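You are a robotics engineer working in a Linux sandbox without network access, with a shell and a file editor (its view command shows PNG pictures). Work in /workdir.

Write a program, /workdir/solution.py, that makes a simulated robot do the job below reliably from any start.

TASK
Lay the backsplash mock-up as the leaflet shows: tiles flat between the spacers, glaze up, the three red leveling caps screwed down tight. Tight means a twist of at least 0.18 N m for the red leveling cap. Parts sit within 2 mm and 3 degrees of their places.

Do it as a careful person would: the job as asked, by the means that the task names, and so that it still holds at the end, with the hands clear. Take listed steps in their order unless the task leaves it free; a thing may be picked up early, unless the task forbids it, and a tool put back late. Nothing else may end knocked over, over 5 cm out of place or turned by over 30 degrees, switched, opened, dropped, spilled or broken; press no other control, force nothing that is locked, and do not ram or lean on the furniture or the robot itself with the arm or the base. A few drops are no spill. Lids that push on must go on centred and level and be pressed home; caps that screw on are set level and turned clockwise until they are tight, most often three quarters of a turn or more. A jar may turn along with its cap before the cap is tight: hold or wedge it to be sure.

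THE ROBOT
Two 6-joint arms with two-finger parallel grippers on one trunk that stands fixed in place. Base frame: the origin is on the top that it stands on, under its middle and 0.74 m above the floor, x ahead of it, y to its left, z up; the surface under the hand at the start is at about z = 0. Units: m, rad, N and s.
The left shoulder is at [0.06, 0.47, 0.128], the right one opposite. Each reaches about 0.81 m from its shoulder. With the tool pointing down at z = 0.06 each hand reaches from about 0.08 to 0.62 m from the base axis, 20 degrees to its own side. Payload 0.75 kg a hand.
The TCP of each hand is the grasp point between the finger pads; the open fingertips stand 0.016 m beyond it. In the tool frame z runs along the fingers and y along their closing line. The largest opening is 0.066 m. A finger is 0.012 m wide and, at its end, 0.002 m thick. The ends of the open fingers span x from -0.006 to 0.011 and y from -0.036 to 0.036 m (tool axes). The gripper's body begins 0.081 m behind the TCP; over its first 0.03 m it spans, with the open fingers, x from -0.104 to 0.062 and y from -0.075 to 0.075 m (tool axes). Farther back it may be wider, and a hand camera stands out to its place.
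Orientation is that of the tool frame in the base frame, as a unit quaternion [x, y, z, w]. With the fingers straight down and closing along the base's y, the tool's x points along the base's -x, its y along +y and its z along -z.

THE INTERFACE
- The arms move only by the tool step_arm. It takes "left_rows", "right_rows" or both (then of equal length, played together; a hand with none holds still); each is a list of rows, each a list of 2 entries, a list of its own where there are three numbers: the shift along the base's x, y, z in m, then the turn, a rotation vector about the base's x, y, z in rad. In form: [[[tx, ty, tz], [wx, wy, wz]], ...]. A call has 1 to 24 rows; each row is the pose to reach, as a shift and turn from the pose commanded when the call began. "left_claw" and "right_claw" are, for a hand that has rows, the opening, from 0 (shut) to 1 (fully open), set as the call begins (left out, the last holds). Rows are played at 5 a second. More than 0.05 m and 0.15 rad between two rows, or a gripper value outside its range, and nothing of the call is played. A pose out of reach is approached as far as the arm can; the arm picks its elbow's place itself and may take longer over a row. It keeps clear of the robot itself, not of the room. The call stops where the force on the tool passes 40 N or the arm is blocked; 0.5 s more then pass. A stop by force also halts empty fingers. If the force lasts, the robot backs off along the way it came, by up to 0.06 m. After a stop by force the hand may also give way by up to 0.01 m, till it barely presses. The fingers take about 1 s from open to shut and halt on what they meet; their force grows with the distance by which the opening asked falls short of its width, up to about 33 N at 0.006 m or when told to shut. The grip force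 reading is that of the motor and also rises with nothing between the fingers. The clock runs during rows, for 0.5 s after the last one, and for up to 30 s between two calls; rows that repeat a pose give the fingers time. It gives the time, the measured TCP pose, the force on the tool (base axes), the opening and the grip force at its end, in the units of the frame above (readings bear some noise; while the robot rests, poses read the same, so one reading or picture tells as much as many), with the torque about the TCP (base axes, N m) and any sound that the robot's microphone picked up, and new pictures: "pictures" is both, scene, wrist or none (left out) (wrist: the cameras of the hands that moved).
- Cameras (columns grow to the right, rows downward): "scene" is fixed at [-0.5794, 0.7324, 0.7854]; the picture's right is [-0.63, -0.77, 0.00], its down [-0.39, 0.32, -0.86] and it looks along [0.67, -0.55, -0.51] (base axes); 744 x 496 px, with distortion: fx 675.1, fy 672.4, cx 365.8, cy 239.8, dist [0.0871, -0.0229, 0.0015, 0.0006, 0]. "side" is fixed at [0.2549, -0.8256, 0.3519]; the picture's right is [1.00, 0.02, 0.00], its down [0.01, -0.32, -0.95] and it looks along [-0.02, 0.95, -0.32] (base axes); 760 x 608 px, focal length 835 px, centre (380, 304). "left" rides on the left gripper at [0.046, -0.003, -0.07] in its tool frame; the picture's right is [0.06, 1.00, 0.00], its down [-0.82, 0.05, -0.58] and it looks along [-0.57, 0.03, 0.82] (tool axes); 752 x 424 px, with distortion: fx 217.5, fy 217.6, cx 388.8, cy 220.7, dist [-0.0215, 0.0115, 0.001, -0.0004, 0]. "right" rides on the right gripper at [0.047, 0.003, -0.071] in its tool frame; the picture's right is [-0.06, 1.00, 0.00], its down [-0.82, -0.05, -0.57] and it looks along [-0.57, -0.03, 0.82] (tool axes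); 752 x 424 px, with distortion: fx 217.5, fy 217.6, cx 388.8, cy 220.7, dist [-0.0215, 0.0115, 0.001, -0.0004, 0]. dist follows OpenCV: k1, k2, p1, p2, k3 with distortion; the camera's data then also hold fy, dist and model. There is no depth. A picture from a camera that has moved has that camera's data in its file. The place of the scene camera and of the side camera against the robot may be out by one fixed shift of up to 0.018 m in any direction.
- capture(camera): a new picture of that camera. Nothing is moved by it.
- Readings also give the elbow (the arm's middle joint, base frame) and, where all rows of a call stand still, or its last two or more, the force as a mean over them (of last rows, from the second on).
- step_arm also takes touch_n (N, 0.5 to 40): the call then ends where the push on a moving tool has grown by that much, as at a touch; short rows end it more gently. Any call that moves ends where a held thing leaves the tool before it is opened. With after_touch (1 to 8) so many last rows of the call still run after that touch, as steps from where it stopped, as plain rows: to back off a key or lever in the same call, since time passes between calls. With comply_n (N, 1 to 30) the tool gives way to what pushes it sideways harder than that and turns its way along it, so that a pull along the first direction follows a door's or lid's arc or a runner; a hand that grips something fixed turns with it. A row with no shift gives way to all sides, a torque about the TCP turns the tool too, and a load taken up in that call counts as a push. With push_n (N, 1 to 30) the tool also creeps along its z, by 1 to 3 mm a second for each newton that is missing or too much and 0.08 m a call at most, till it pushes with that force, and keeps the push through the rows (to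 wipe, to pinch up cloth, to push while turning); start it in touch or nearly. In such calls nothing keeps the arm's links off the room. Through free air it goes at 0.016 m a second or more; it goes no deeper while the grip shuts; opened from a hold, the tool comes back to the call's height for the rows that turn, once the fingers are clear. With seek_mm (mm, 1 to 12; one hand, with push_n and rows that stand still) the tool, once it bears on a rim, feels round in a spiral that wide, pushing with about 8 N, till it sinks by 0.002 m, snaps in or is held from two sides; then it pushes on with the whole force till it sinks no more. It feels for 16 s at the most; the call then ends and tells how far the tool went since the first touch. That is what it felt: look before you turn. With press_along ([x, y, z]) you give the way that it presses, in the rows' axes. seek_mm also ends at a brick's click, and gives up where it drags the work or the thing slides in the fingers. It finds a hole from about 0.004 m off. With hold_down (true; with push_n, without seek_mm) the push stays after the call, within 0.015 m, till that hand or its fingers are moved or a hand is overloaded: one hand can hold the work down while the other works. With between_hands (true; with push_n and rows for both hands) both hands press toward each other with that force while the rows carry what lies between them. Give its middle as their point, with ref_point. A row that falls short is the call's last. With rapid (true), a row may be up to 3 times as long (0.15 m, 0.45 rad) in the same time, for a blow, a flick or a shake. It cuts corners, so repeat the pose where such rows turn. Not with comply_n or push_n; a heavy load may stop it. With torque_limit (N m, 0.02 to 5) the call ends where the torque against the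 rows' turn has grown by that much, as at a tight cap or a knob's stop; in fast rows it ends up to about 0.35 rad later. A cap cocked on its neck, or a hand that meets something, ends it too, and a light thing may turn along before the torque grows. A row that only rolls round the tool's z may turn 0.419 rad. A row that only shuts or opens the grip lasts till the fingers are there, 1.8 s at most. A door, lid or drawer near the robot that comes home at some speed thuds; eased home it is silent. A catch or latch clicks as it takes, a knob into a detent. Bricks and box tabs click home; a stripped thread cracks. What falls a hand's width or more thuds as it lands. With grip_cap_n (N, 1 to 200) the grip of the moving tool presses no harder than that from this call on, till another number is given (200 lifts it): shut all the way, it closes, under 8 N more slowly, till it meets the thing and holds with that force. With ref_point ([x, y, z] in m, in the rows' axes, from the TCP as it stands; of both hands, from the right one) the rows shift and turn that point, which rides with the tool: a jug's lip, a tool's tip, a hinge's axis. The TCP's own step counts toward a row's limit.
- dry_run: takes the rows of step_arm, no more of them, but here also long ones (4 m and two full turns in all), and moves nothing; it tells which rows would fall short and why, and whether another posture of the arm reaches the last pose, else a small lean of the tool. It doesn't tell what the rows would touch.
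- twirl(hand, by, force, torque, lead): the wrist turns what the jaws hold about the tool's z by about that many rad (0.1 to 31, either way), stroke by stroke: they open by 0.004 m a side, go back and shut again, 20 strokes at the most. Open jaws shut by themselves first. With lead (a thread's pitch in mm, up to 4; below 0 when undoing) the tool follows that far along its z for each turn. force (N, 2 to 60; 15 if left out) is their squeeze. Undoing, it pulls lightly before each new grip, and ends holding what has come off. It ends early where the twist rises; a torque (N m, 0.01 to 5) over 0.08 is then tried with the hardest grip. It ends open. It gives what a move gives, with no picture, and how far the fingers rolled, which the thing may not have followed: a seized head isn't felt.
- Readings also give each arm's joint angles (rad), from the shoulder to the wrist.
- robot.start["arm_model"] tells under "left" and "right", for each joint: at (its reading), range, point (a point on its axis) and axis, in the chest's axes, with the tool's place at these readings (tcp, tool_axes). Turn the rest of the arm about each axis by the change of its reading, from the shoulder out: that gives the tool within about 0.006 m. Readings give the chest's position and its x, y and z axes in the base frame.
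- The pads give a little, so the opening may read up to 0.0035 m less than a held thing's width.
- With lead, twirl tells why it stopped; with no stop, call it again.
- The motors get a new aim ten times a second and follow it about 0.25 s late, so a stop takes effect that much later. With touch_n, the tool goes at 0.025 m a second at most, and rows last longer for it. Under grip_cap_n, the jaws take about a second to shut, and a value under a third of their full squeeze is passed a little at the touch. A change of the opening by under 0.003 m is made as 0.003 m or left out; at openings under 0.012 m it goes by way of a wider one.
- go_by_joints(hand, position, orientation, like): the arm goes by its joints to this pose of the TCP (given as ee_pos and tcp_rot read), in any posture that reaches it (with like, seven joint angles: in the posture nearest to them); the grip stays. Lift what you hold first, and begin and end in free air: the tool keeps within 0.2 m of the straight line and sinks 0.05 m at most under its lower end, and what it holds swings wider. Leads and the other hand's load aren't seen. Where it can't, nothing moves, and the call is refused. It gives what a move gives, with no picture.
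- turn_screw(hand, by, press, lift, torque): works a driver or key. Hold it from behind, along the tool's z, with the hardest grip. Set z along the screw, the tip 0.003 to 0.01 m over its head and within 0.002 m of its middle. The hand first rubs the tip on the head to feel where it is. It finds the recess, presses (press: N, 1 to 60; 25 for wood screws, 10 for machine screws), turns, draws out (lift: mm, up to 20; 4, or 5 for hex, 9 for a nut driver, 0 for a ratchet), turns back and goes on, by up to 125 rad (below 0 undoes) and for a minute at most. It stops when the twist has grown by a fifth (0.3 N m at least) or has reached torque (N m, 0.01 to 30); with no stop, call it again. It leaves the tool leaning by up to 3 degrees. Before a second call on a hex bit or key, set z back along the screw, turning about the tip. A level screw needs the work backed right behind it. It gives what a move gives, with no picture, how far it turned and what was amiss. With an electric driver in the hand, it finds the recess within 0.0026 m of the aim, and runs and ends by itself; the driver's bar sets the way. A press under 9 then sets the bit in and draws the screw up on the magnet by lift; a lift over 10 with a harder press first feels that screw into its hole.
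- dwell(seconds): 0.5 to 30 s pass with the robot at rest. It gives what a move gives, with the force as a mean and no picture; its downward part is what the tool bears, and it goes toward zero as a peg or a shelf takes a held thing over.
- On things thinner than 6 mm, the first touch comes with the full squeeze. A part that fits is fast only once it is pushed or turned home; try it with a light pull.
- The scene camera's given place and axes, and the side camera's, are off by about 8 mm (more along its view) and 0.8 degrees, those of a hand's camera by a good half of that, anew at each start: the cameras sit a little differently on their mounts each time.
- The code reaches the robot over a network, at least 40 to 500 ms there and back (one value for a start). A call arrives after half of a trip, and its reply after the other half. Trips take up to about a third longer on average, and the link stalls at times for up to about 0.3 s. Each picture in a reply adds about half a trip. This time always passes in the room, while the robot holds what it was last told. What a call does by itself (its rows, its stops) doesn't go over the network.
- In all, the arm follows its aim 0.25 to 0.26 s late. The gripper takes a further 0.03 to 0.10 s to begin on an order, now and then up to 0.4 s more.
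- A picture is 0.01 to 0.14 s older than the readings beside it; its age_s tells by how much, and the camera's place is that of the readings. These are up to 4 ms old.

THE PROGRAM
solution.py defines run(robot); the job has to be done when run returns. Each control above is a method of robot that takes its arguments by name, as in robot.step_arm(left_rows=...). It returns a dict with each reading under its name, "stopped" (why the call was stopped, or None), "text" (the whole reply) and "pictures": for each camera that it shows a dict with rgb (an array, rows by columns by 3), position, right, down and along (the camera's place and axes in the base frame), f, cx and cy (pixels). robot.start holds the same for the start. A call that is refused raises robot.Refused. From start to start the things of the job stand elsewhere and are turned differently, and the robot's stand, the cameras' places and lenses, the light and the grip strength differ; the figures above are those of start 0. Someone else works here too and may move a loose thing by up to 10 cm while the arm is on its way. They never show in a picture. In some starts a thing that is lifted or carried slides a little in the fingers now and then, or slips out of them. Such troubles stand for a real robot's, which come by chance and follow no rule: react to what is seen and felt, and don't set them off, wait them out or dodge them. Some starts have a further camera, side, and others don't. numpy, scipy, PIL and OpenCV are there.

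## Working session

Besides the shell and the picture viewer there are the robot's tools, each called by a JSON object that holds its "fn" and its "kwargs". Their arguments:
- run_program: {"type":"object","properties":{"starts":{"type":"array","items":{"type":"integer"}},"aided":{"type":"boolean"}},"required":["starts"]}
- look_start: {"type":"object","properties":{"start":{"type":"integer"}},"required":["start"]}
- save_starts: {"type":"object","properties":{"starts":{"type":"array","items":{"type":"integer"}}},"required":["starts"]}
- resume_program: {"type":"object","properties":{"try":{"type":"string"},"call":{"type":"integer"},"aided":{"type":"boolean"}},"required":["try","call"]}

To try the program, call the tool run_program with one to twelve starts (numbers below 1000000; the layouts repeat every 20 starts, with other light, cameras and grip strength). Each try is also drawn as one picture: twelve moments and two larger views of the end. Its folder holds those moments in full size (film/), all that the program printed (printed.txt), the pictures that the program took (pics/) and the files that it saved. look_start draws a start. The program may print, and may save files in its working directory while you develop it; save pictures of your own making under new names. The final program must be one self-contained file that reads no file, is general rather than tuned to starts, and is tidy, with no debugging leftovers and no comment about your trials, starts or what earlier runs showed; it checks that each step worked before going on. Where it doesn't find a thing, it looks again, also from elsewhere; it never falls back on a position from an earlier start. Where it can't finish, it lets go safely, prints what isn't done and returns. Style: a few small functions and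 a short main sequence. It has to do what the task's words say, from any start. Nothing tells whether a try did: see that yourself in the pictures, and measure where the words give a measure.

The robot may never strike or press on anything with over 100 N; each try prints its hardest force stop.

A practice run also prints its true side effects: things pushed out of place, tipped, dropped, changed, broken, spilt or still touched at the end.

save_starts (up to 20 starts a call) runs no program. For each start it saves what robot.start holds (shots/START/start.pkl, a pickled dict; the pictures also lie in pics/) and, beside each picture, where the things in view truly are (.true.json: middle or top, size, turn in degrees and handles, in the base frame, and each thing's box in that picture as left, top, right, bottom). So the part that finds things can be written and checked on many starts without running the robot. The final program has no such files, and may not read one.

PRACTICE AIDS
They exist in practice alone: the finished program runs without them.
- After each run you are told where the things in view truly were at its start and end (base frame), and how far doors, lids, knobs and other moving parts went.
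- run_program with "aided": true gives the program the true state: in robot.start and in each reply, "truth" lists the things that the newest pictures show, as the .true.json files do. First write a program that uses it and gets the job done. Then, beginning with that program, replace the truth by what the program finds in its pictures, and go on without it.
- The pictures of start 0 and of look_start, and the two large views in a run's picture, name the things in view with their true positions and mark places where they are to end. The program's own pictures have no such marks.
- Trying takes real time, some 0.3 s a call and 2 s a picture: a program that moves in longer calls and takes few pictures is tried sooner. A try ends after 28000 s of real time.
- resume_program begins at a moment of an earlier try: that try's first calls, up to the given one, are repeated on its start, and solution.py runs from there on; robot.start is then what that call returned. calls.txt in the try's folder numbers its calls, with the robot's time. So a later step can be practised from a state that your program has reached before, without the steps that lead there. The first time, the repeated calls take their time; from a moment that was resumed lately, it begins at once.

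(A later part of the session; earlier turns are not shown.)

```bash
cd /workdir && sed -n 420,860p solution.py
```

```text
    return flat(z=height) @ frame


def levelled(frame):
    return flat(*frame[:3, 3], yaw_of(frame))


def gap(target, frame):
    """Shift and turn, in the base's axes, from a frame to a target."""
    return np.r_[(target - frame)[:3, 3], turn_of(target @ inv(frame))]


def solve(matrix, vector):
    return np.linalg.lstsq(matrix, vector, rcond=None)[0]


def camera_of(picture):
    axes = Rotation.from_matrix(np.array([picture[axis] for axis in ("right", "down", "along")]).T)
    return pose(axes.as_rotvec(), np.array(picture["position"]) * 1000)


class Hand:
    """One arm: its readings, what its camera has shown of their errors, and its moves."""

    def __init__(self, robot, side):
        self.robot, self.side = robot, side
        self.update(robot.start)
        self.model = robot.start["arm_model"][side]
        self.shoulder = np.array(self.model["point"][0][:2]) * 1000
        self.lean, self.heading, self.drop, self.lag = np.zeros(3), 0.0, 0.0, np.zeros(6)
        self.mount = self.nominal_mount = inv(self.reading) @ camera_of(robot.start["pictures"][side])
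        self.aim = self.reading[:3, :3]
        self.board = self.load = self.sighting = None
        self.baseline = 43.0 ** 2

    def update(self, state):
        self.state = state
        self.reading = pose(Rotation.from_quat(self.read("tcp_rot")).as_rotvec(), self.read("ee_pos") * 1000)

    def read(self, name):
        return np.array(self.state[f"{self.side}_{name}"])

    @property
    def opening(self):
        return float(self.read("opening")) * 1000

    @property
    def twist(self):
        """The torque with which the wrist turns clockwise, in N m."""
        return -self.read("moment") @ self.reading[:3, 2]

    @property
    def pose(self):
        """The reading, corrected for the errors of lean, heading and height seen so far."""
        frame = self.reading.copy()
        frame[:3, :3] = self.leaning(frame) @ frame[:3, :3]
        return above(frame, -self.drop)

    @property
    def slack(self):
        """How far friction holds each joint back from its command; at the shoulder it grows with the reach."""
        return np.array([2.5, 5 + norm(self.reading[:2, 3] - self.shoulder) / 50, 7, 2, 3, 2]) / 1000

    def leaning(self, frame):
        """The turn from a read orientation to the true one; the lean swings round with the arm."""
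        return (flat(yaw=self.heading) @ pose(moved(flat(yaw=self.bearing(frame)), self.lean)))[:3, :3]

    def carried(self):
        """The held part, if any, as a list of (kind, frame)."""
        return [(self.load.kind, self.pose @ self.load.hold)] if self.load else []

    def bearing(self, frame):
        """The direction from the shoulder to a pose."""
        return np.arctan2(*(frame[:2, 3] - self.shoulder)[::-1])

    def roll(self, frame):
        """The wrist's roll for a tool pose: 0 with the camera toward the shoulder."""
        return wrap(yaw_of(frame @ DOWN) - self.heading - self.bearing(frame))

    def stretch(self, frame):
        """How far the wrist is from the shoulder at a tool pose."""
        wrist = frame[:3, 3] - 200 * self.leaning(frame).T @ frame[:3, 2]
        return norm(wrist - (*self.shoulder, 128 - self.drop))

    def leaned(self, frame):
        """A tool pose, leaned about the fingertips as far as the arm's length asks for."""
        tip, axis = moved(frame, FINGERTIP), moved(flat(yaw=self.bearing(frame)), (0, -DEG, 0))
        for _ in range(20):
            if self.stretch(frame) > EASY_STRETCH:
                frame = pose(axis, tip) @ pose(shift=-tip) @ frame
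        return frame

    def drawn_in(self, frame):
        """A tool pose, shifted toward the shoulder as far as the arm's length asks for."""
        while self.stretch(frame) > FULL_STRETCH - 5:
            frame = flat(*moved(flat(yaw=self.bearing(frame)), (-1, 0, 0))) @ frame
        return frame

    def jacobian(self):
        """The tool's shift and turn for a turn of each joint."""
        frame, columns, angles = np.eye(4), [], self.read("joint angles") - self.model["at"]
        for axis, point, angle in zip(self.model["axis"], np.array(self.model["point"]) * 1000, angles):
            if any(axis):
                columns.append((frame[:3, :3] @ axis, moved(frame, point)))
                frame = frame @ pose(np.multiply(axis, angle), point) @ pose(shift=-point)
        tcp = moved(frame, np.array(self.model["tcp"]) * 1000)
        return np.array([np.r_[np.cross(axis, tcp - point), axis] for axis, point in columns]).T

    def play(self, rows, opening=None, **options):
        """Play rows of shift and turn, and keep track of how far friction holds each joint back."""
        rows, before, first = np.array(rows, float), self.reading, self.jacobian()
        orders = {f"{self.side}_rows": [[list(row[:3] / 1000), list(row[3:])] for row in rows]}
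        if opening is not None:
            orders[f"{self.side}_claw"] = opening / FULL_OPENING
        self.update(self.robot.step_arm(**orders, **options))
        last, stopped = self.jacobian(), self.state["stopped"]
        if norm(rows[-1] * WEIGHT) > 45:
            for share, step in zip(np.linspace(0, 1, len(rows)), np.diff(rows, axis=0, prepend=0)):
                self.lag = np.clip(self.lag + solve(first + share * (last - first), step), -self.slack, self.slack)
        else:
            missed = np.r_[rows[-1, :3] - gap(self.reading, before)[:3],
                           gap(pose(rows[-1, 3:]) @ before, self.reading)[3:]]
            self.lag = np.clip(solve(last, first @ self.lag + missed), -self.slack, self.slack)
        self.aim = pose(rows[-1, 3:])[:3, :3] @ self.aim
        if stopped:
            self.note_new_aim()
        return stopped

    def note_new_aim(self):
        """The command has been set to the reading, and the shoulder and the elbow have sagged."""
        self.aim, self.lag = self.reading[:3, :3], self.slack * (0, 1, 1, 0, 0, 0)

    def travel(self, target, pace=40, **options):
        """Go straight to a pose, rolling the wrist the way that its range allows."""
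        start = self.pose
        spin = self.roll(target) - self.roll(start) + wrap(self.bearing(target) - self.bearing(start))
        shift, tilt = (target - start)[:3, 3], turn_of(target @ inv(flat(yaw=spin) @ start))
        count = int(1.25 * max(norm(shift) / pace, (abs(spin) + norm(tilt)) / 0.145)) + 1
        share = np.linspace(0, 1, count + 1)
        share -= np.sin(2 * np.pi * share) / (8 * np.pi)
        turns = [pose(tilt * part) @ flat(yaw=spin * part) for part in share]
        for first in range(0, count, 18):
            rows = [np.r_[shift * (share[i] - share[first]), turn_of(turns[i] @ turns[first].T)]
                    for i in range(first + 1, min(first + 18, count) + 1)]
            if self.play(rows, **options):
                raise Trouble(f"the {self.side} arm was stopped: {self.state['stopped']}")

    def nudge(self, step, pace=8):
        """Make a small step, taking up each joint's slack in the way that it has to turn."""
        jacobian = self.jacobian()
        joints = solve(jacobian, step)
        needed = abs(joints) * norm(jacobian * np.array([1, 1, 1, 50, 50, 50])[:, None], axis=0) > 0.4
        slack = jacobian @ ((np.sign(joints) * self.slack - self.lag) * needed)
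        count = int(max(norm(step[:3]) / pace, norm(step[3:]) / 0.06)) + 1
        return self.play([slack + step * min(1, (i + 1) / count) for i in range(count + 1)])

    def settle(self, target, within=1.0, tries=6):
        """Nudge the tool till it is at a pose or is blocked; tells the miss that is left, in mm."""
        step = np.zeros(6)
        for attempt in range(tries + 1):
            last, step = step, gap(target, self.pose)
            error = step * WEIGHT
            miss = max(norm(error[:2]), abs(error[2]), norm(error[3:]))
            no_nearer = miss > within + 2 and step[:3] @ last[:3] > 0.7 * last[:3] @ last[:3]
            bearing_down = step[2] < -2 and (no_nearer and attempt > 1 or self.read("contact_force")[2] > 20)
            blocked = bearing_down or no_nearer and attempt > 3
            if miss < within * (1 + 0.1 * attempt) or attempt == tries or blocked or self.nudge(step):
                return miss

    def reach(self, target, within=2.0, pace=40):
        """Go to a pose in free air, or as near to it as the arm's length allows."""
        target = self.drawn_in(target)
        if norm(gap(target, self.pose) / (1, 1, 1, 0.005, 0.005, 0.005)) > 30:
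            self.travel(target, pace)
        return self.settle(target, within)

    def rise(self, z):
        """Lift the tool to a height, if it is lower."""
        if self.pose[2, 3] < z - 5:
            self.nudge(gap(self.drawn_in(above(self.pose, z - self.pose[2, 3])), self.pose), pace=14)

    def renew_aim(self):
        """Command the pose that is read, so that the commanded axis of the tool is known exactly."""
        self.note_new_aim()
        position, orientation, angles = (list(self.read(name)) for name in ("ee_pos", "tcp_rot", "joint angles"))
        self.update(self.robot.go_by_joints(hand=self.side, position=position, orientation=orientation, like=angles))

    def spin(self, angle, pace, lead=0, **options):
        """Roll the wrist alone, clockwise as seen from above, sinking by a thread's lead."""
        calls = int(abs(angle) / pace / 22) + 1
        parts = np.linspace(0, angle / calls, int(abs(angle) / calls / pace) + 2)[1:]
        rows = np.outer(parts, np.r_[0, 0, -lead / (2 * np.pi), self.aim[:, 2]])
        return any(self.play(rows, **options) for _ in range(calls))

    def jaws(self, opening, **options):
        self.play(np.zeros((3, 6)), opening, **options)

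    def look(self):
        self.play(np.zeros((1, 6)), pictures="wrist")
        view = View(self.state["pictures"][self.side], self.pose @ self.mount)
        view.hide_fingers(self.mount, self.opening)
        return view

    def calibrate(self):
        """Find how the camera sits on the hand, from the fingers at two openings."""
        shots = []
        for opening in (30, FULL_OPENING):
            self.play(np.zeros((5, 6)), opening, pictures="wrist")
            shots.insert(0, (View(self.state["pictures"][self.side]), self.opening))
        result = fit_mount(shots, self.nominal_mount)
        if result.share > 0.8:
            self.mount = result.frame
        return result.share > 0.8

    def note_heading(self, board):
        """Correct the hand's heading by the way it has come since the last look, as read and as seen."""
        last, self.sighting = self.sighting, np.array([self.pose, inv(board) @ self.pose])[:, :2, 3] @ (1, 1j)
        if last is not None:
            read, seen = self.sighting - last
            error = np.clip(wrap(np.angle(read) - np.angle(seen) - yaw_of(board)), -0.25, 0.25)
            self.baseline += abs(read) ** 2
            self.heading += error * abs(read) ** 2 / self.baseline

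    def note_board(self, view, board):
        """Take over the board's pose, and correct the hand's lean and height, since the board lies level."""
        seen = inv(view.camera) @ board
        tilt = moved(flat(yaw=-self.heading - self.bearing(self.reading)), np.cross(board[:3, 2], (0, 0, 1)))
        self.note_heading(board)
        self.lean += tilt
        self.drop += (self.pose @ self.mount @ seen)[2, 3] - BED_Z
        view.camera = self.pose @ self.mount
        self.board = levelled(view.camera @ seen)

    def park(self):
        """Wait high up on the hand's own side."""
        self.rise(140)
        self.travel(flat(280, np.sign(self.shoulder[1]) * 295, 230) @ DOWN, 48)


# ---------------------------------------------------------------- choosing grips and places

# A held part: its kind, its pose in the tool's frame, and where it was taken.
Load = namedtuple("Load", "kind hold origin")
CARRY_Z = 88  # the height of a carried part's bottom


def grip_on(kind):
    """The tool's pose in a part's frame. Long tiles are held off their middle, clear of the straps."""
    along, depth = (0, 16) if kind is CAP else (3.7, 7) if kind is HALF else (-22, 7)
    return flat(along, 0, TIP - depth) @ DOWN


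def turns_of(kind):
    """The turns that leave a part looking the same."""
    count = 12 if kind is CAP else 4 if kind is HALF else 2
    return [flat(yaw=2 * np.pi * i / count) for i in range(count)]


def top_points(kind, frame, step=4):
    """Points all over the top of a part."""
    points = grid(*(np.linspace(-size / 2, size / 2, size // step + 1) for size in (kind.length, kind.width)), [0])
    return moved(frame, points[norm(points, axis=1) < 14] if kind is CAP else points)


def obstacles(board, laid, others=()):
    """Points on top of the straps, the board's rim, the laid parts and other things, in the base frame."""
    straps = [(x + dx, y, STRAP_TOP) for x, y in STRAPS for dx in (-4.5, 0, 4.5)]
    outline = np.vstack([np.linspace(start, end, 60) for start, end, _, _ in sides(OUTLINE, 0, 0)])
    parts = [(kind, board @ frame) for kind, frame in laid] + list(others)
    return np.vstack([moved(board, straps), moved(board, outline)] + [top_points(kind, frame) for kind, frame in parts])


def clearance(tool, opening, points):
    """How far the fingers stay from those of the points that are above their tips."""
    x, y, z = moved(inv(tool), points).T
    up = TIP - z
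    beside = np.maximum(-1 - 0.38 * up - x, x - 8.5 - 0.2 * up)
    outside = abs(y) - opening / 2 - 2.5 - 0.45 * up
    return np.min(np.maximum(beside, outside)[up > -0.5], initial=99)


def awkwardness(hand, tool, opening=FULL_OPENING, points=np.zeros((0, 3))):
    """A cost for a tool pose; from 100 on the hand cannot use it."""
    stretch, roll = hand.stretch(above(tool, 25)), abs(hand.roll(tool))
    room = clearance(tool, opening, points)
    housing = moved(tool, [(-104, 75, -90), (-104, -75, -90)])[:, 0].max()
    return (100 * (stretch > FULL_STRETCH) + 100 * (roll > 160 * DEG) + 100 * (room < 1)
            + max(0, stretch - 500) / 5 + roll + 3 * np.clip(8 - room, 0, 8) + np.clip(housing - 470, 0, 80) / 3)


def best_turn(hand, kind, frame, opening=FULL_OPENING, points=np.zeros((0, 3))):
    """The turn of a part that suits the hand best, and its cost."""
    costs = [awkwardness(hand, frame @ turn @ grip_on(kind), opening, points) for turn in turns_of(kind)]
    return turns_of(kind)[int(np.argmin(costs))], min(costs)


def grasp(hand, kind, frame, points):
    """A part's pose, turned to suit the hand, and the tool's pose in it; None where the fingers have no room."""
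    for shallower in (0, 3.5):
        turn, cost = best_turn(hand, kind, above(frame, shallower), FULL_OPENING, points)
        if cost < 100:
            return frame @ turn, above(grip_on(kind), shallower)
    return None


def resting_height(kind, spot, laid):
    """The height at which a part lies level and steady at a spot of the field, or None."""
    spans = [np.arange(-size / 2 - 3, size / 2 + 3.1, 1.5) for size in (kind.length, kind.width)]
    points = moved(spot, grid(*spans, [0]))
    supports = [(box, RIM) for box in SPACERS + TRIM] + [((x, y, 10, 7), 99) for x, y in STRAPS]
    supports += [((*frame[:2, 3], other.length / 2, other.width / 2), frame[2, 3]) for other, frame in laid]
    heights = np.max([height * (abs(points[:, :2] - box[:2]) <= box[2:]).all(1) for box, height in supports], 0)
    local = moved(inv(spot), points)[:, :2]
    under = (abs(local) < (kind.length / 2 - 3, kind.width / 2 - 3)).all(1)
    if kind is CAP:
        under = norm(local, axis=1) < 16
    bearing = local[under & (heights == heights.max())].astype(np.float32)
    steady = len(bearing) > 2 and cv2.pointPolygonTest(cv2.convexHull(bearing), (0, 0), True) > 8
    return heights.max() if steady and heights.max() <= WHITE.height else None


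def relay_spot(hands, kind, laid):
    """A place on the board, in its frame, where one hand can leave a part for the other."""
    points, choices = [obstacles(hand.board, laid) for hand in hands], []
    spots = [flat(*spot) for spot in grid(range(-96, 97, 8), range(-68, 69, 8), [10 + kind.height], (0, np.pi / 2))]
    for spot in sorted(spots, key=lambda spot: max(hand.stretch(hand.board @ spot @ DOWN) for hand in hands)):
        height = resting_height(kind, spot, laid) if len(choices) < 12 else None
        if height is not None:
            spot[2, 3] = height + kind.height
            cost = max(best_turn(hand, kind, hand.board @ spot, FULL_OPENING + 6, tops)[1]
                       for hand, tops in zip(hands, points))
            choices += [(cost, spot)] * int(cost < 100)
    if not choices:
        raise Trouble(f"there is no place to pass the {kind.name} from hand to hand")
    return min(choices, key=lambda choice: choice[0])[1]


# ---------------------------------------------------------------- finding things

def has_colour(view, kind, frame):
    """Whether the face of a part at this pose has the part's colour; a white one outshines what is around it."""
    colours, free = view.sample(view.project(frame, 0.8 * top_points(kind, np.eye(4))[None]))
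    if free.mean() < 0.5:
        return False
    red, green, blue = colours[free > 0].T
    if kind is not WHITE:
        return np.mean(red > 1.4 * green) > 0.5 if kind is CAP else np.mean(green > 1.15 * red) > 0.3
    bright_sides = 0
    for start, end, outward, _ in sides((0, 0, kind.length / 2, kind.width / 2), 0, 0):
        bands = np.linspace(start, end, 12)[1:-1] + np.outer((-6, 10), outward)[:, None]
        inner, outer = view.sample(view.project(frame, bands))[0][..., 2]
        bright_sides += np.mean(inner > 1.15 * outer) > 0.5
    around = view.rgb[view.free > 0] + 10
    wood = np.percentile(around[:, 0] / around[:, 2], 75)
    neutral = np.mean(green > 1.15 * red) < 0.15 and np.median((red + 10) / (blue + 10)) < 0.87 * wood
    return bright_sides >= 3 and neutral


def parts_in(view, kind, around, z, known):
    """The parts of a kind that a picture shows at about a height, apart from those in line with known ones."""
    eye, top, found = view.camera[:3, 3], z + kind.height, []
    for guess in (search_caps(view, around, top) if kind is CAP else search_tiles(view, kind, around, top))[:8]:
        sights = [frame[:3, 3] - eye for frame in known + found]
        if all(norm(np.cross(guess[:3, 3] - eye, sight)) > 16 * norm(sight) for sight in sights):
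            frame, hits, share, _ = fit_part([view], kind, guess, spread(1.5, 3, 4, 6))
            if share > 0.8 and hits > 30 and abs(frame[2, 3] - top) < 14 and has_colour(view, kind, frame):
                found.append(frame)
    return distinct(found)


def shows_straps(view, board):
    """Whether yellow straps, or red caps, stand where a pose of the board has them: this tells its way round."""
    around = grid(range(-3, 4), range(-3, 4), [STRAP_TOP - 8])
    colours, free = view.sample(view.project(board, np.array([around + (x, y, 0) for x, y in STRAPS])))
    warm = (colours[..., 0] + 10 > 1.4 * (colours[..., 2] + 10)) & (free > 0)
    return warm.any(1).sum() >= 2


def find_board(hand, laid):
    """Look for the board from above it, from one place after another."""
    hand.rise(140)
    side, hand.sighting = np.sign(hand.shoulder[1]), None
    for x, y, z, yaw in ((260, 20, 230, 0), (310, 50, 220, 0), (200, 0, 240, 0), (300, 90, 230, -1.3)):
        hand.travel(flat(x, side * y, z, side * yaw) @ DOWN, 48)
        if hand.mount is hand.nominal_mount and not hand.calibrate():
            continue
        view = hand.look()
        rough = search_board(view, (320, 0))
        fits = [fit_board(view, guess, laid, hand.carried(), spread(4, 3, 8, 12))
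                for guess in (rough, rough @ flat(0, 2 * OUTLINE[1], 0, np.pi))]
        sound = [frame for frame, hits, share, _ in fits if share > 0.5 and hits > 250 and shows_straps(view, frame)]
        if len(sound) == 1:
            return hand.note_board(view, sound[0])
    raise Trouble("the board is not to be seen")


def survey(hands, laid):
    """Let each hand find the board, and look at it once more from farther to its side."""
    for hand in hands[::-1]:
        make_way(hands, hand)
        find_board(hand, laid)
        hand.travel(flat(y=100 * np.sign(hand.shoulder[1])) @ hand.pose, 48)
        check_board(hand, hand.look(), laid, [])


def is_over_board(hand, frame):
    return (abs((inv(hand.board) @ frame)[:2, 3] - OUTLINE[:2]) < OUTLINE[2:]).all()


def find_parts(hands, setter, kind, laid, board_first):
    """Look from one place after another for loose parts; yields the hand, the part's pose and the things near it."""
    home, away = hands if kind.length > HALF.length else hands[::-1]
    carrier = [(home, x, y) for x, y in ((280, 295), (350, 260), (210, 330), (300, 400))]
    board = [(setter, 270, 50), (home, 240, 150), (hands[setter is hands[0]], 270, 50)]
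    for hand, x, y in (board + carrier if board_first else carrier + board) + [(away, 240, 150), (away, 280, 280)]:
        make_way(hands, hand)
        around = (x + 50, y * np.sign(hand.shoulder[1]))
        hand.rise(140)
        hand.travel(flat(x, around[1], 230) @ DOWN, 48)
        view = hand.look()
        known = [hand.board @ frame for other, frame in laid if other.colour is kind.colour]
        for z in (BED_Z + 6, 5) if y < 200 else (14, BED_Z + 6, 2):
            found = parts_in(view, kind, around, z, known)
            for frame in sorted(found, key=lambda frame: abs(frame[1, 3])):
                if is_over_board(hand, frame) == (z > BED_Z) and (y > 200 or abs(frame[1, 3]) < 220):
                    others = [(other, near) for other in (HALF, CAP) if kind in (HALF, CAP) and other is not kind
                              for near in parts_in(view, other, around, z, [])]
                    yield hand, frame, others + [(kind, near) for near in found if near is not frame]


def make_way(hands, worker):
    """Get the other hand out of the middle."""
    for hand in hands:
        if hand is not worker and abs(hand.pose[1, 3]) < 280:
            hand.park()


def holds(hand):
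    """Whether the opening fits the part that the hand should hold."""
    return hand.load and ((20 < hand.opening < 31) if hand.load.kind is CAP else (44 < hand.opening < 51))
```

```bash
cd /workdir && sed -n 860,1299p solution.py
```

```text
def check_hold(hand, view):
    """Measure how the part sits in the fingers; it may have slid or swung between them."""
    kind, hold, origin = hand.load
    if not holds(hand):
        raise Trouble(f"the {kind.name} is not in the fingers")
    near, far = (fit_part([view], kind, hand.pose @ hold, doubt, True, True) for doubt in (
        np.array([2 * DEG, 3 * DEG, 1.5 * DEG, 2, 0.7, 1.5]), np.array([2 * DEG, 8 * DEG, 1.5 * DEG, 5, 0.7, 3])))
    best = far if far.hits > 1.25 * near.hits else near
    if best.share < 0.4:
        raise Trouble(f"the {kind.name} has slipped in the fingers")
    hand.load = Load(kind, inv(hand.pose) @ best.frame, origin)


def check_board(hand, view, laid, others):
    """Measure the board's pose again; tells whether it still is about where it was."""
    best = fit_board(view, hand.board, laid, others, spread(1.5, 1.5, 4, 4))
    if best.share < 0.8:
        wide = fit_board(view, hand.board, laid, others, spread(2, 3, 10, 5))
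        best = wide if wide.hits > 1.03 * best.hits else best
    if best.share > 0.5 and best.hits > 35 and norm((best.frame - hand.board)[:2, 3]) < 25:
        hand.note_board(view, best.frame)
        return True
    return False


# ---------------------------------------------------------------- handling parts

def pick(hand, kind, frame, grip):
    """Take a part off its place and lift it."""
    for height, doubt in ((70, spread(2, 2, 6, 4)), (22, spread(1.5, 1.5, 2, 2))):
        hand.reach(frame @ above(grip, height), 2 if height < 50 else 4)
        if kind is CAP and height > 50:
            hand.renew_aim()
        result = fit_part([hand.look()], kind, frame, doubt)
        if result.share < 0.6:
            raise Trouble(f"the {kind.name} is not where it was seen")
        frame = result.frame
    hand.settle(frame @ above(grip, 10), 2)
    hand.settle(frame @ grip)
    miss = gap(frame @ grip, hand.pose)
    if miss[2] < -3 or norm(miss[:2]) > 5:
        raise Trouble(f"the fingers do not get down beside the {kind.name}")
    hold = inv(hand.pose) @ frame
    hold[1, 3] = 0
    hand.load = Load(kind, hold, frame)
    hand.jaws(0)
    hand.rise(hand.pose[2, 3] + 14)
    check_hold(hand, hand.look())
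    hand.rise(CARRY_Z + kind.height + grip[2, 3])
    if hand.state["stopped"] or not holds(hand):
        raise Trouble(f"the {kind.name} does not come up with the hand")


def tool_for(hand, place):
    """The tool pose that puts the held part at a place given in the board's frame."""
    return hand.board @ place @ inv(hand.load.hold)


def held_place(hand):
    """Where the held part is, in the board's frame."""
    return inv(hand.board) @ hand.pose @ hand.load.hold


def hover(hand, place, low, laid):
    """Bring the held part over a place and down till its bottom is so low over the bed, looking twice."""
    for bottom in (CARRY_Z - BED_Z, low):
        raised = above(place, bottom + hand.load.kind.height - place[2, 3])
        hand.reach(tool_for(hand, raised), 2 if bottom == low else 4, 30)
        view = hand.look()
        check_hold(hand, view)
        if not check_board(hand, view, laid, hand.carried()):
            raise Trouble("the board is not where it was")


def lower(hand, place, within=1.0, tries=6):
    """Bring the held part to a place, which has to be free."""
    miss = hand.settle(tool_for(hand, place), within, tries)
    if miss > 4:
        raise Trouble(f"the {hand.load.kind.name} does not get down to its place")


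def release(hand):
    """Let go with little room to the sides, and open fully only above the straps."""
    hand.jaws(min(FULL_OPENING, hand.opening + 8))
    hand.load = None
    hand.rise(hand.pose[2, 3] + 38)
    hand.jaws(FULL_OPENING)


def pass_on(hands, giver, laid):
    """Leave the held part on the board and take it up with the other hand."""
    kind, taker = giver.load.kind, hands[giver is hands[0]]
    spot = relay_spot(hands, kind, laid)
    place = spot @ best_turn(giver, kind, giver.board @ spot, FULL_OPENING, obstacles(giver.board, laid))[0]
    hover(giver, place, spot[2, 3] - kind.height + 12, laid)
    lower(giver, above(place, 2), 1.3)
    release(giver)
    giver.park()
    turn = best_turn(taker, kind, taker.board @ spot, FULL_OPENING, obstacles(taker.board, laid))[0]
    taker.reach(above(taker.board @ spot @ turn @ grip_on(kind), 75), 4)
    check_board(taker, taker.look(), laid, [(kind, taker.board @ spot)])
    pick(taker, kind, taker.board @ spot @ turn, grip_on(kind))
    return taker


def look_at_slot(hand, kind, slot, laid):
    """A picture of a part at its slot, with the camera's pose in the slot's frame."""
    view = hand.look()
    if not check_board(hand, view, laid, [(kind, hand.board @ slot)]):
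        raise Trouble("the board is not where it was")
    view.camera = inv(hand.board @ slot) @ view.camera
    return view


def misfit(kind, views):
    """A part's pose in the frame of its slot, or None if it is not there."""
    doubt = spread(1, 1, 1, 4) if kind is CAP else spread(4, 1.5, 2.5, 2)
    best = best_of(fit_part(views, kind, flat(z=up), doubt, lenient=True) for up in (0, 4))
    if kind is not CAP:
        seated = fit_part(views, kind, flat(), spread(0.05, 0.5, 0.5, 0.15), lenient=True)
        if seated.hits > 0.88 * best.hits and abs(seated.frame[:2, 3]).max() < 1.4:
            best = seated
    return best.frame if best.share > 0.55 else None


# ---------------------------------------------------------------- laying tiles

def landing(kind, slot):
    """Where a tile is let go: off its slot to the open sides, so that it can be pushed home against the spacers."""
    x, y = slot[:2, 3]
    off = (3 * np.sign(x), 3 * np.sign(y)) if kind is WHITE else (7 * np.sign(x), -2.5) if kind is HALF else (0, 0)
    return flat(*off, RIM + (2 if y > 0 else 3.5)) @ slot


def thread_between_straps(hand, place, laid):
    """The accent tile barely fits between its straps: lower it askew beside one, straighten it and slide it in."""
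    askew = flat(5, -2.1, 0, 6 * DEG) @ place
    hover(hand, askew, STRAP_TOP + 7, laid)
    lower(hand, above(askew, STRAP_TOP + 4), 0.9)
    lower(hand, above(askew, 26), 1.5, 2)
    for straighter in (flat(4.5, -0.7, 26, 2 * DEG), flat(4.5, 0.4, 26, -0.6 * DEG)):
        hand.nudge(gap(tool_for(hand, straighter @ place), hand.pose))
    for attempt in range(3):
        slide = np.r_[hand.board[:3, :3] @ ((0.3, 0, 18) - held_place(hand)[:3, 3] * (1, 0, 1)), 0, 0, 0]
        hand.nudge(slide, pace=4)
        if held_place(hand)[0, 3] < 2.3 or attempt == 2:
            return
        hand.nudge(np.r_[0.7 * hand.board[:3, 1], 0, 0, -0.4 * DEG] - slide)


def set_tile(hand, slot, laid):
    """Leave the held tile on the spacers of its slot."""
    kind = hand.load.kind
    place = landing(kind, slot)
    turn = best_turn(hand, kind, hand.board @ slot, 56, obstacles(hand.board, []))[0]
    if kind is ACCENT:
        thread_between_straps(hand, slot @ turn, laid)
    else:
        hover(hand, place @ turn, STRAP_TOP + 6 if slot[1, 3] <= 0 else 20, laid)
        lower(hand, above(place @ turn, 8), 1.5)
        lower(hand, place @ turn)
    release(hand)


def push_in(hand, edge, outward, overhang, turn):
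    """Sweep the shut fingertips in over a point of a slot's edge, just above the laid tiles."""
    half = 3 + 3.5 * abs(turn[:3, 0] @ outward)
    tips = [flat(*(edge + outward * (half + out))) @ turn for out in (overhang + 4.5, overhang - 0.5, -3)]
    start, middle, end = (hand.leaned(hand.board @ tip @ flat(*FINGERTIP) @ DOWN) for tip in tips)
    hand.reach(above(start, 25), 4)
    hand.settle(above(start, 8), 2)
    hand.settle(start, 1.0)
    for station in (middle, end):
        if gap(station, hand.pose)[2] < 4:
            hand.nudge(gap(station, hand.pose), pace=2)
    hand.nudge(gap(above(middle, 5), hand.pose))
    hand.rise(hand.pose[2, 3] + 22)


def push_home(hand, kind, slot, turn, error):
    """Push a tile into its slot from each side on which it stands over or is raised.

    A leading corner that is turned toward the label catches on a strap. So such a tile is squared
    first, and a push along the row is made off the middle, where it turns that corner away.
    """
    off = error[:2, 3] + 25 * error[2, :2]
    skew = wrap(yaw_of(error), np.pi / 2) * kind.length / 2
    dipped = error[2, 3] < RIM - 1
    swing = dipped * (abs(off[0]) > abs(off[1])) * np.sign(off[0]) * skew
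    askew = abs(skew) > 1.5 or swing > 0.5
    off[1] += swing
    hand.jaws(0)
    for axis in (0, 1) if kind is WHITE and not askew else (1, 0):
        if abs(off[axis]) > min(1.5, 0.9 * abs(off).max()) or axis and askew:
            outward, along = np.eye(3)[axis] * np.sign(off[axis]), np.eye(3)[1 - axis] * (kind.length, kind.width, 0)
            middle = slot[:3, 3] + outward * (kind.length, kind.width, 0) / 2 + (0, 0, 1.9 if dipped else 2.6)
            shares = (0.3 * askew * np.sign(skew * off[1]), 0.24, -0.24) if axis else (-0.33, 0)
            point = max((middle + share * along for share in shares),
                        key=lambda point: min(20, *norm(point[:2] - STRAPS, axis=1)))
            push_in(hand, point, outward, abs(error[axis, 3]) + axis * abs(skew), turn)


def look_at_tile(hand, kind, slot, turn, laid):
    """Two pictures of a tile at its slot: from across it (the field's side, if the wrist allows) and along it."""
    over = above(hand.board @ slot @ turn, 45)
    along = over @ grip_on(kind)
    across = min((over @ flat(yaw=yaw) @ grip_on(HALF) for yaw in (-np.pi / 2, np.pi / 2)),
                 key=lambda tool: (abs(hand.roll(tool)) > 150 * DEG, norm((tool @ hand.mount - hand.board)[:2, 3])))
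    hand.jaws(FULL_OPENING)
    views = []
    for tool in (across, along):
        hand.rise(along[2, 3])
        hand.reach(tool, 8)
        views.append(look_at_slot(hand, kind, slot, laid))
    return views


def feels_flat(hand, kind, slot, turn):
    """Whether the shut fingertips meet a tile at the laid height, toward two opposite corners that have no strap."""
    corner, heights = 0.3 * np.array([kind.length * (-1 if slot[0, 3] > 0 else 1), kind.width]), []
    hand.jaws(0)
    for spot in (corner, -corner):
        tool = hand.leaned(hand.board @ slot @ flat(*spot) @ turn @ flat(*FINGERTIP) @ DOWN)
        hand.reach(above(tool, 30), 4)
        hand.settle(above(tool, 9), 2)
        hand.settle(above(tool, -4), 1.5, 2)
        heights.append((hand.pose - tool)[2, 3])
        hand.rise(tool[2, 3] + 30)
    hand.jaws(FULL_OPENING)
    return -1.5 < min(heights) and max(heights) < 3.3


def seat_tile(hand, kind, slot, laid):
    """Push a tile home till it lies flat in its slot; tells whether it was there.

    Glare can hide a white tile's edges, so where the pictures leave doubt, the fingertips decide.
    """
    turn = best_turn(hand, kind, hand.board @ slot, 56, obstacles(hand.board, []))[0]
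    for pushes in range(5):
        error = misfit(kind, look_at_tile(hand, kind, slot, turn, laid))
        if error is None:
            return feels_flat(hand, kind, slot, turn)
        if error[2, 3] < 1.5 and abs(error[:2, 3]).max() < 1.4 and abs(wrap(yaw_of(error), np.pi / 2)) < 1.5 * DEG:
            return True
        if pushes > 1 and feels_flat(hand, kind, slot, turn):
            return True
        push_home(hand, kind, slot, turn, error)
    raise Trouble(f"the {kind.name} does not settle between its spacers")


# ---------------------------------------------------------------- screwing caps on

STROKE = 150 * DEG  # the wrist's roll to either side
LEAD = 3.0
THREAD_START = 9.0  # a cap's height over the tiles where it meets the thread
TIGHT = 0.33  # N m as read: the 0.18 asked for, and a margin for the wrist's friction


def tighten(hand):
    """Twist the cap on in small steps; tells the highest steady twist that it bore."""
    highest, width = 0, hand.opening
    for _ in range(24):
        hand.spin(np.clip((TIGHT + 0.04 - hand.twist) / 5, 0.015, 0.06), 0.04)
        highest = max(highest, hand.twist)
        if highest >= TIGHT or hand.opening < width - 1:
            break
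    return highest


def wound_back(hand, slot):
    """A cap's slot, turned so that the wrist has a whole stroke before it."""
    return slot @ flat(yaw=STROKE - hand.roll(hand.board @ slot @ grip_on(CAP)))


def set_cap(hand, slot, laid):
    """Set the held cap over its strap and start it on the thread."""
    place = wound_back(hand, slot)
    hover(hand, place, STRAP_TOP + 8, laid)
    lower(hand, above(place, STRAP_TOP + 3 - WHITE.height), 0.9)
    hand.nudge(gap(tool_for(hand, above(place, THREAD_START + 1)), hand.pose))
    hand.spin(2 * STROKE, 0.25, LEAD, torque_limit=0.22, push_n=3)
    hand.load = None
    hand.jaws(FULL_OPENING)
    hand.spin(hand.roll(hand.pose) - STROKE, 0.4)


def screw_down(hand, kind, slot, laid):
    """Turn a cap down, stroke by stroke, till it is tight on the tiles; tells whether it was there."""
    place, twist, resists = wound_back(hand, slot), 0, False
    if norm(gap(hand.board @ place @ grip_on(CAP), hand.pose)[:3]) > 30:
        hand.reach(hand.board @ above(place, 60) @ grip_on(CAP), 3)
        hand.renew_aim()
    for _ in range(12):
        error = misfit(kind, [look_at_slot(hand, kind, slot, laid)])
        if error is None:
            return False
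        height = error[2, 3]
        if twist >= TIGHT and height < 2.5:
            return True
        if hand.pose[2, 3] > BED_Z + slot[2, 3] + 25:
            hand.reach(hand.board @ above(place, height + 20) @ grip_on(CAP))
        hand.settle(hand.board @ above(place, height) @ grip_on(CAP))
        hand.jaws(0)
        if resists and height < 2.5:
            twist = tighten(hand)
        else:
            push = {"push_n": 3} if height > THREAD_START - 1 else {}
            resists = hand.spin(2 * STROKE, 0.25 if height > 4 else 0.12, LEAD, torque_limit=0.22, **push)
        hand.jaws(FULL_OPENING)
        if twist >= TIGHT:
            hand.rise(hand.pose[2, 3] + 40)
        else:
            hand.spin(hand.roll(hand.pose) - STROKE, 0.4)
    raise Trouble("the leveling cap does not get tight")


# ---------------------------------------------------------------- the job

# The leaflet's steps: the white row far from the label, the green row, the white row at the label, the caps.
STEPS = [[(WHITE, flat(x, 51, 10)) for x in (-51, 51)],
         [(ACCENT, flat(0, 0, 10))],
         [(HALF, flat(x, 0, 10)) for x in (-76.5, 76.5)],
         [(WHITE, flat(x, -51, 10)) for x in (-51, 51)],
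         [(CAP, flat(x, y, 10 + CAP.height)) for x, y in STRAPS]]
PARTS = sum(STEPS, [])
ATTEMPTS = 6


def effort(hand, slot):
    """How far a hand has to stretch to bring a part to a slot."""
    return hand.stretch(above(hand.board @ slot @ DOWN, 20))


def pull_board(hand, distance):
    """Pull the board toward the robot, with the open fingertips behind its near trim."""
    spots = [flat(yaw=quarter * np.pi / 2) @ flat(-62 if quarter % 2 else -88, 0, TIP + 1.5) for quarter in range(4)]
    tool = min(spots, key=lambda spot: (hand.board @ spot)[0, 3]) @ DOWN
    for height in (70, 20):
        hand.reach(hand.board @ above(tool, height), 3)
        if not check_board(hand, hand.look(), [], []):
            return
    hand.settle(hand.board @ tool)
    start, back = hand.pose[0, 3], np.r_[-1.0, 0, 0, 0, 0, 0]
    for pulled in range(6, 85, 6):
        if hand.play([3 * back, 6 * back]):
            return
        come = start - hand.pose[0, 3]
        if come > distance + 4:
            break
    hand.nudge(back * (come - pulled))


def bring_within_reach(hands):
    """Where a slot lies beyond both arms, draw the board some three centimetres nearer."""
    first = hands[0].board
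    for _ in range(3):
        farthest = max(min(effort(hand, slot) for hand in hands) for _, slot in PARTS)
        come = norm((hands[0].board - first)[:2, 3])
        if farthest < FULL_STRETCH or come > 22:
            return
        pull_board(hands[0], 30 - come)
        survey(hands, [])


def put_back(hand):
    """Return a held part to where it was taken, and get the hand clear."""
    if hand.load:
        hand.jaws(0)
    if holds(hand):
        origin = hand.load.origin @ inv(hand.load.hold)
        hand.rise(CARRY_Z + hand.load.kind.height + 10)
        hand.reach(above(origin, 70), 4, 30)
        hand.settle(above(origin, 10), 2)
        hand.settle(above(origin, 1), 1.5, 3)
    hand.load = None
    hand.jaws(min(FULL_OPENING, hand.opening + 8))
    hand.rise(120)
    hand.jaws(FULL_OPENING)


def is_at(kind, frame, place):
    """Whether a part lies near enough to a place to be pushed or screwed home from there."""
    off = inv(place) @ frame
    askew = abs(wrap(yaw_of(off), 2 * np.pi / len(turns_of(kind))))
    return norm(off[:2, 3]) < 12 and (kind is CAP or askew < 6 * DEG)


def bring(hands, kind, slot, laid, board_first):
    """Fetch a part and leave it at its slot; tells the hand that is to finish the step."""
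    best = min(hands, key=lambda hand: effort(hand, slot))
    for hand, frame, others in find_parts(hands, best, kind, laid, board_first):
        if is_at(kind, frame, hand.board @ slot):
            return best
        choice = grasp(hand, kind, frame, obstacles(hand.board, laid, others))
        if choice:
            pick(hand, kind, *choice)
            if effort(hand, slot) > max(EASY_STRETCH, effort(best, slot) + 8):
                hand = pass_on(hands, hand, laid)
            (set_cap if kind is CAP else set_tile)(hand, slot, laid)
            return hand
    raise Trouble(f"no loose {kind.name} is to be seen within reach")


def install(hands, kind, slot, laid):
    """Fit a part at its slot. After a mishap, put down what is held, look round and take the step up again."""
    hand, reason = None, f"the {kind.name} does not stay at its place"
    for attempt in range(ATTEMPTS):
        try:
            if attempt:
                for each in hands:
                    put_back(each)
                survey(hands, laid)
            hand = hand or bring(hands, kind, slot, laid, attempt % 3 > 0)
            make_way(hands, hand)
            if (screw_down if kind is CAP else seat_tile)(hand, kind, slot, laid):
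                return laid.append((kind, slot))
            hand = None
        except (Trouble, hands[0].robot.Refused) as trouble:
            reason = trouble
    raise Trouble(reason)


def run(robot):
    """Fit the parts in the leaflet's order; within a step, first the slot that is farthest from the parts' side."""
    hands, laid = [Hand(robot, "left"), Hand(robot, "right")], []
    try:
        survey(hands, laid)
        bring_within_reach(hands)
        for step in STEPS:
            source = hands[step[0][0].length <= HALF.length]
            for kind, slot in sorted(step, key=lambda part: -effort(source, part[1])):
                install(hands, kind, slot, laid)
    except (Trouble, robot.Refused) as trouble:
        print("Not done:", ", ".join(kind.name for kind, _ in PARTS[len(laid):]), "-", trouble)
    for hand in hands:
        with contextlib.suppress(Trouble, robot.Refused):
            put_back(hand)
            hand.park()
```

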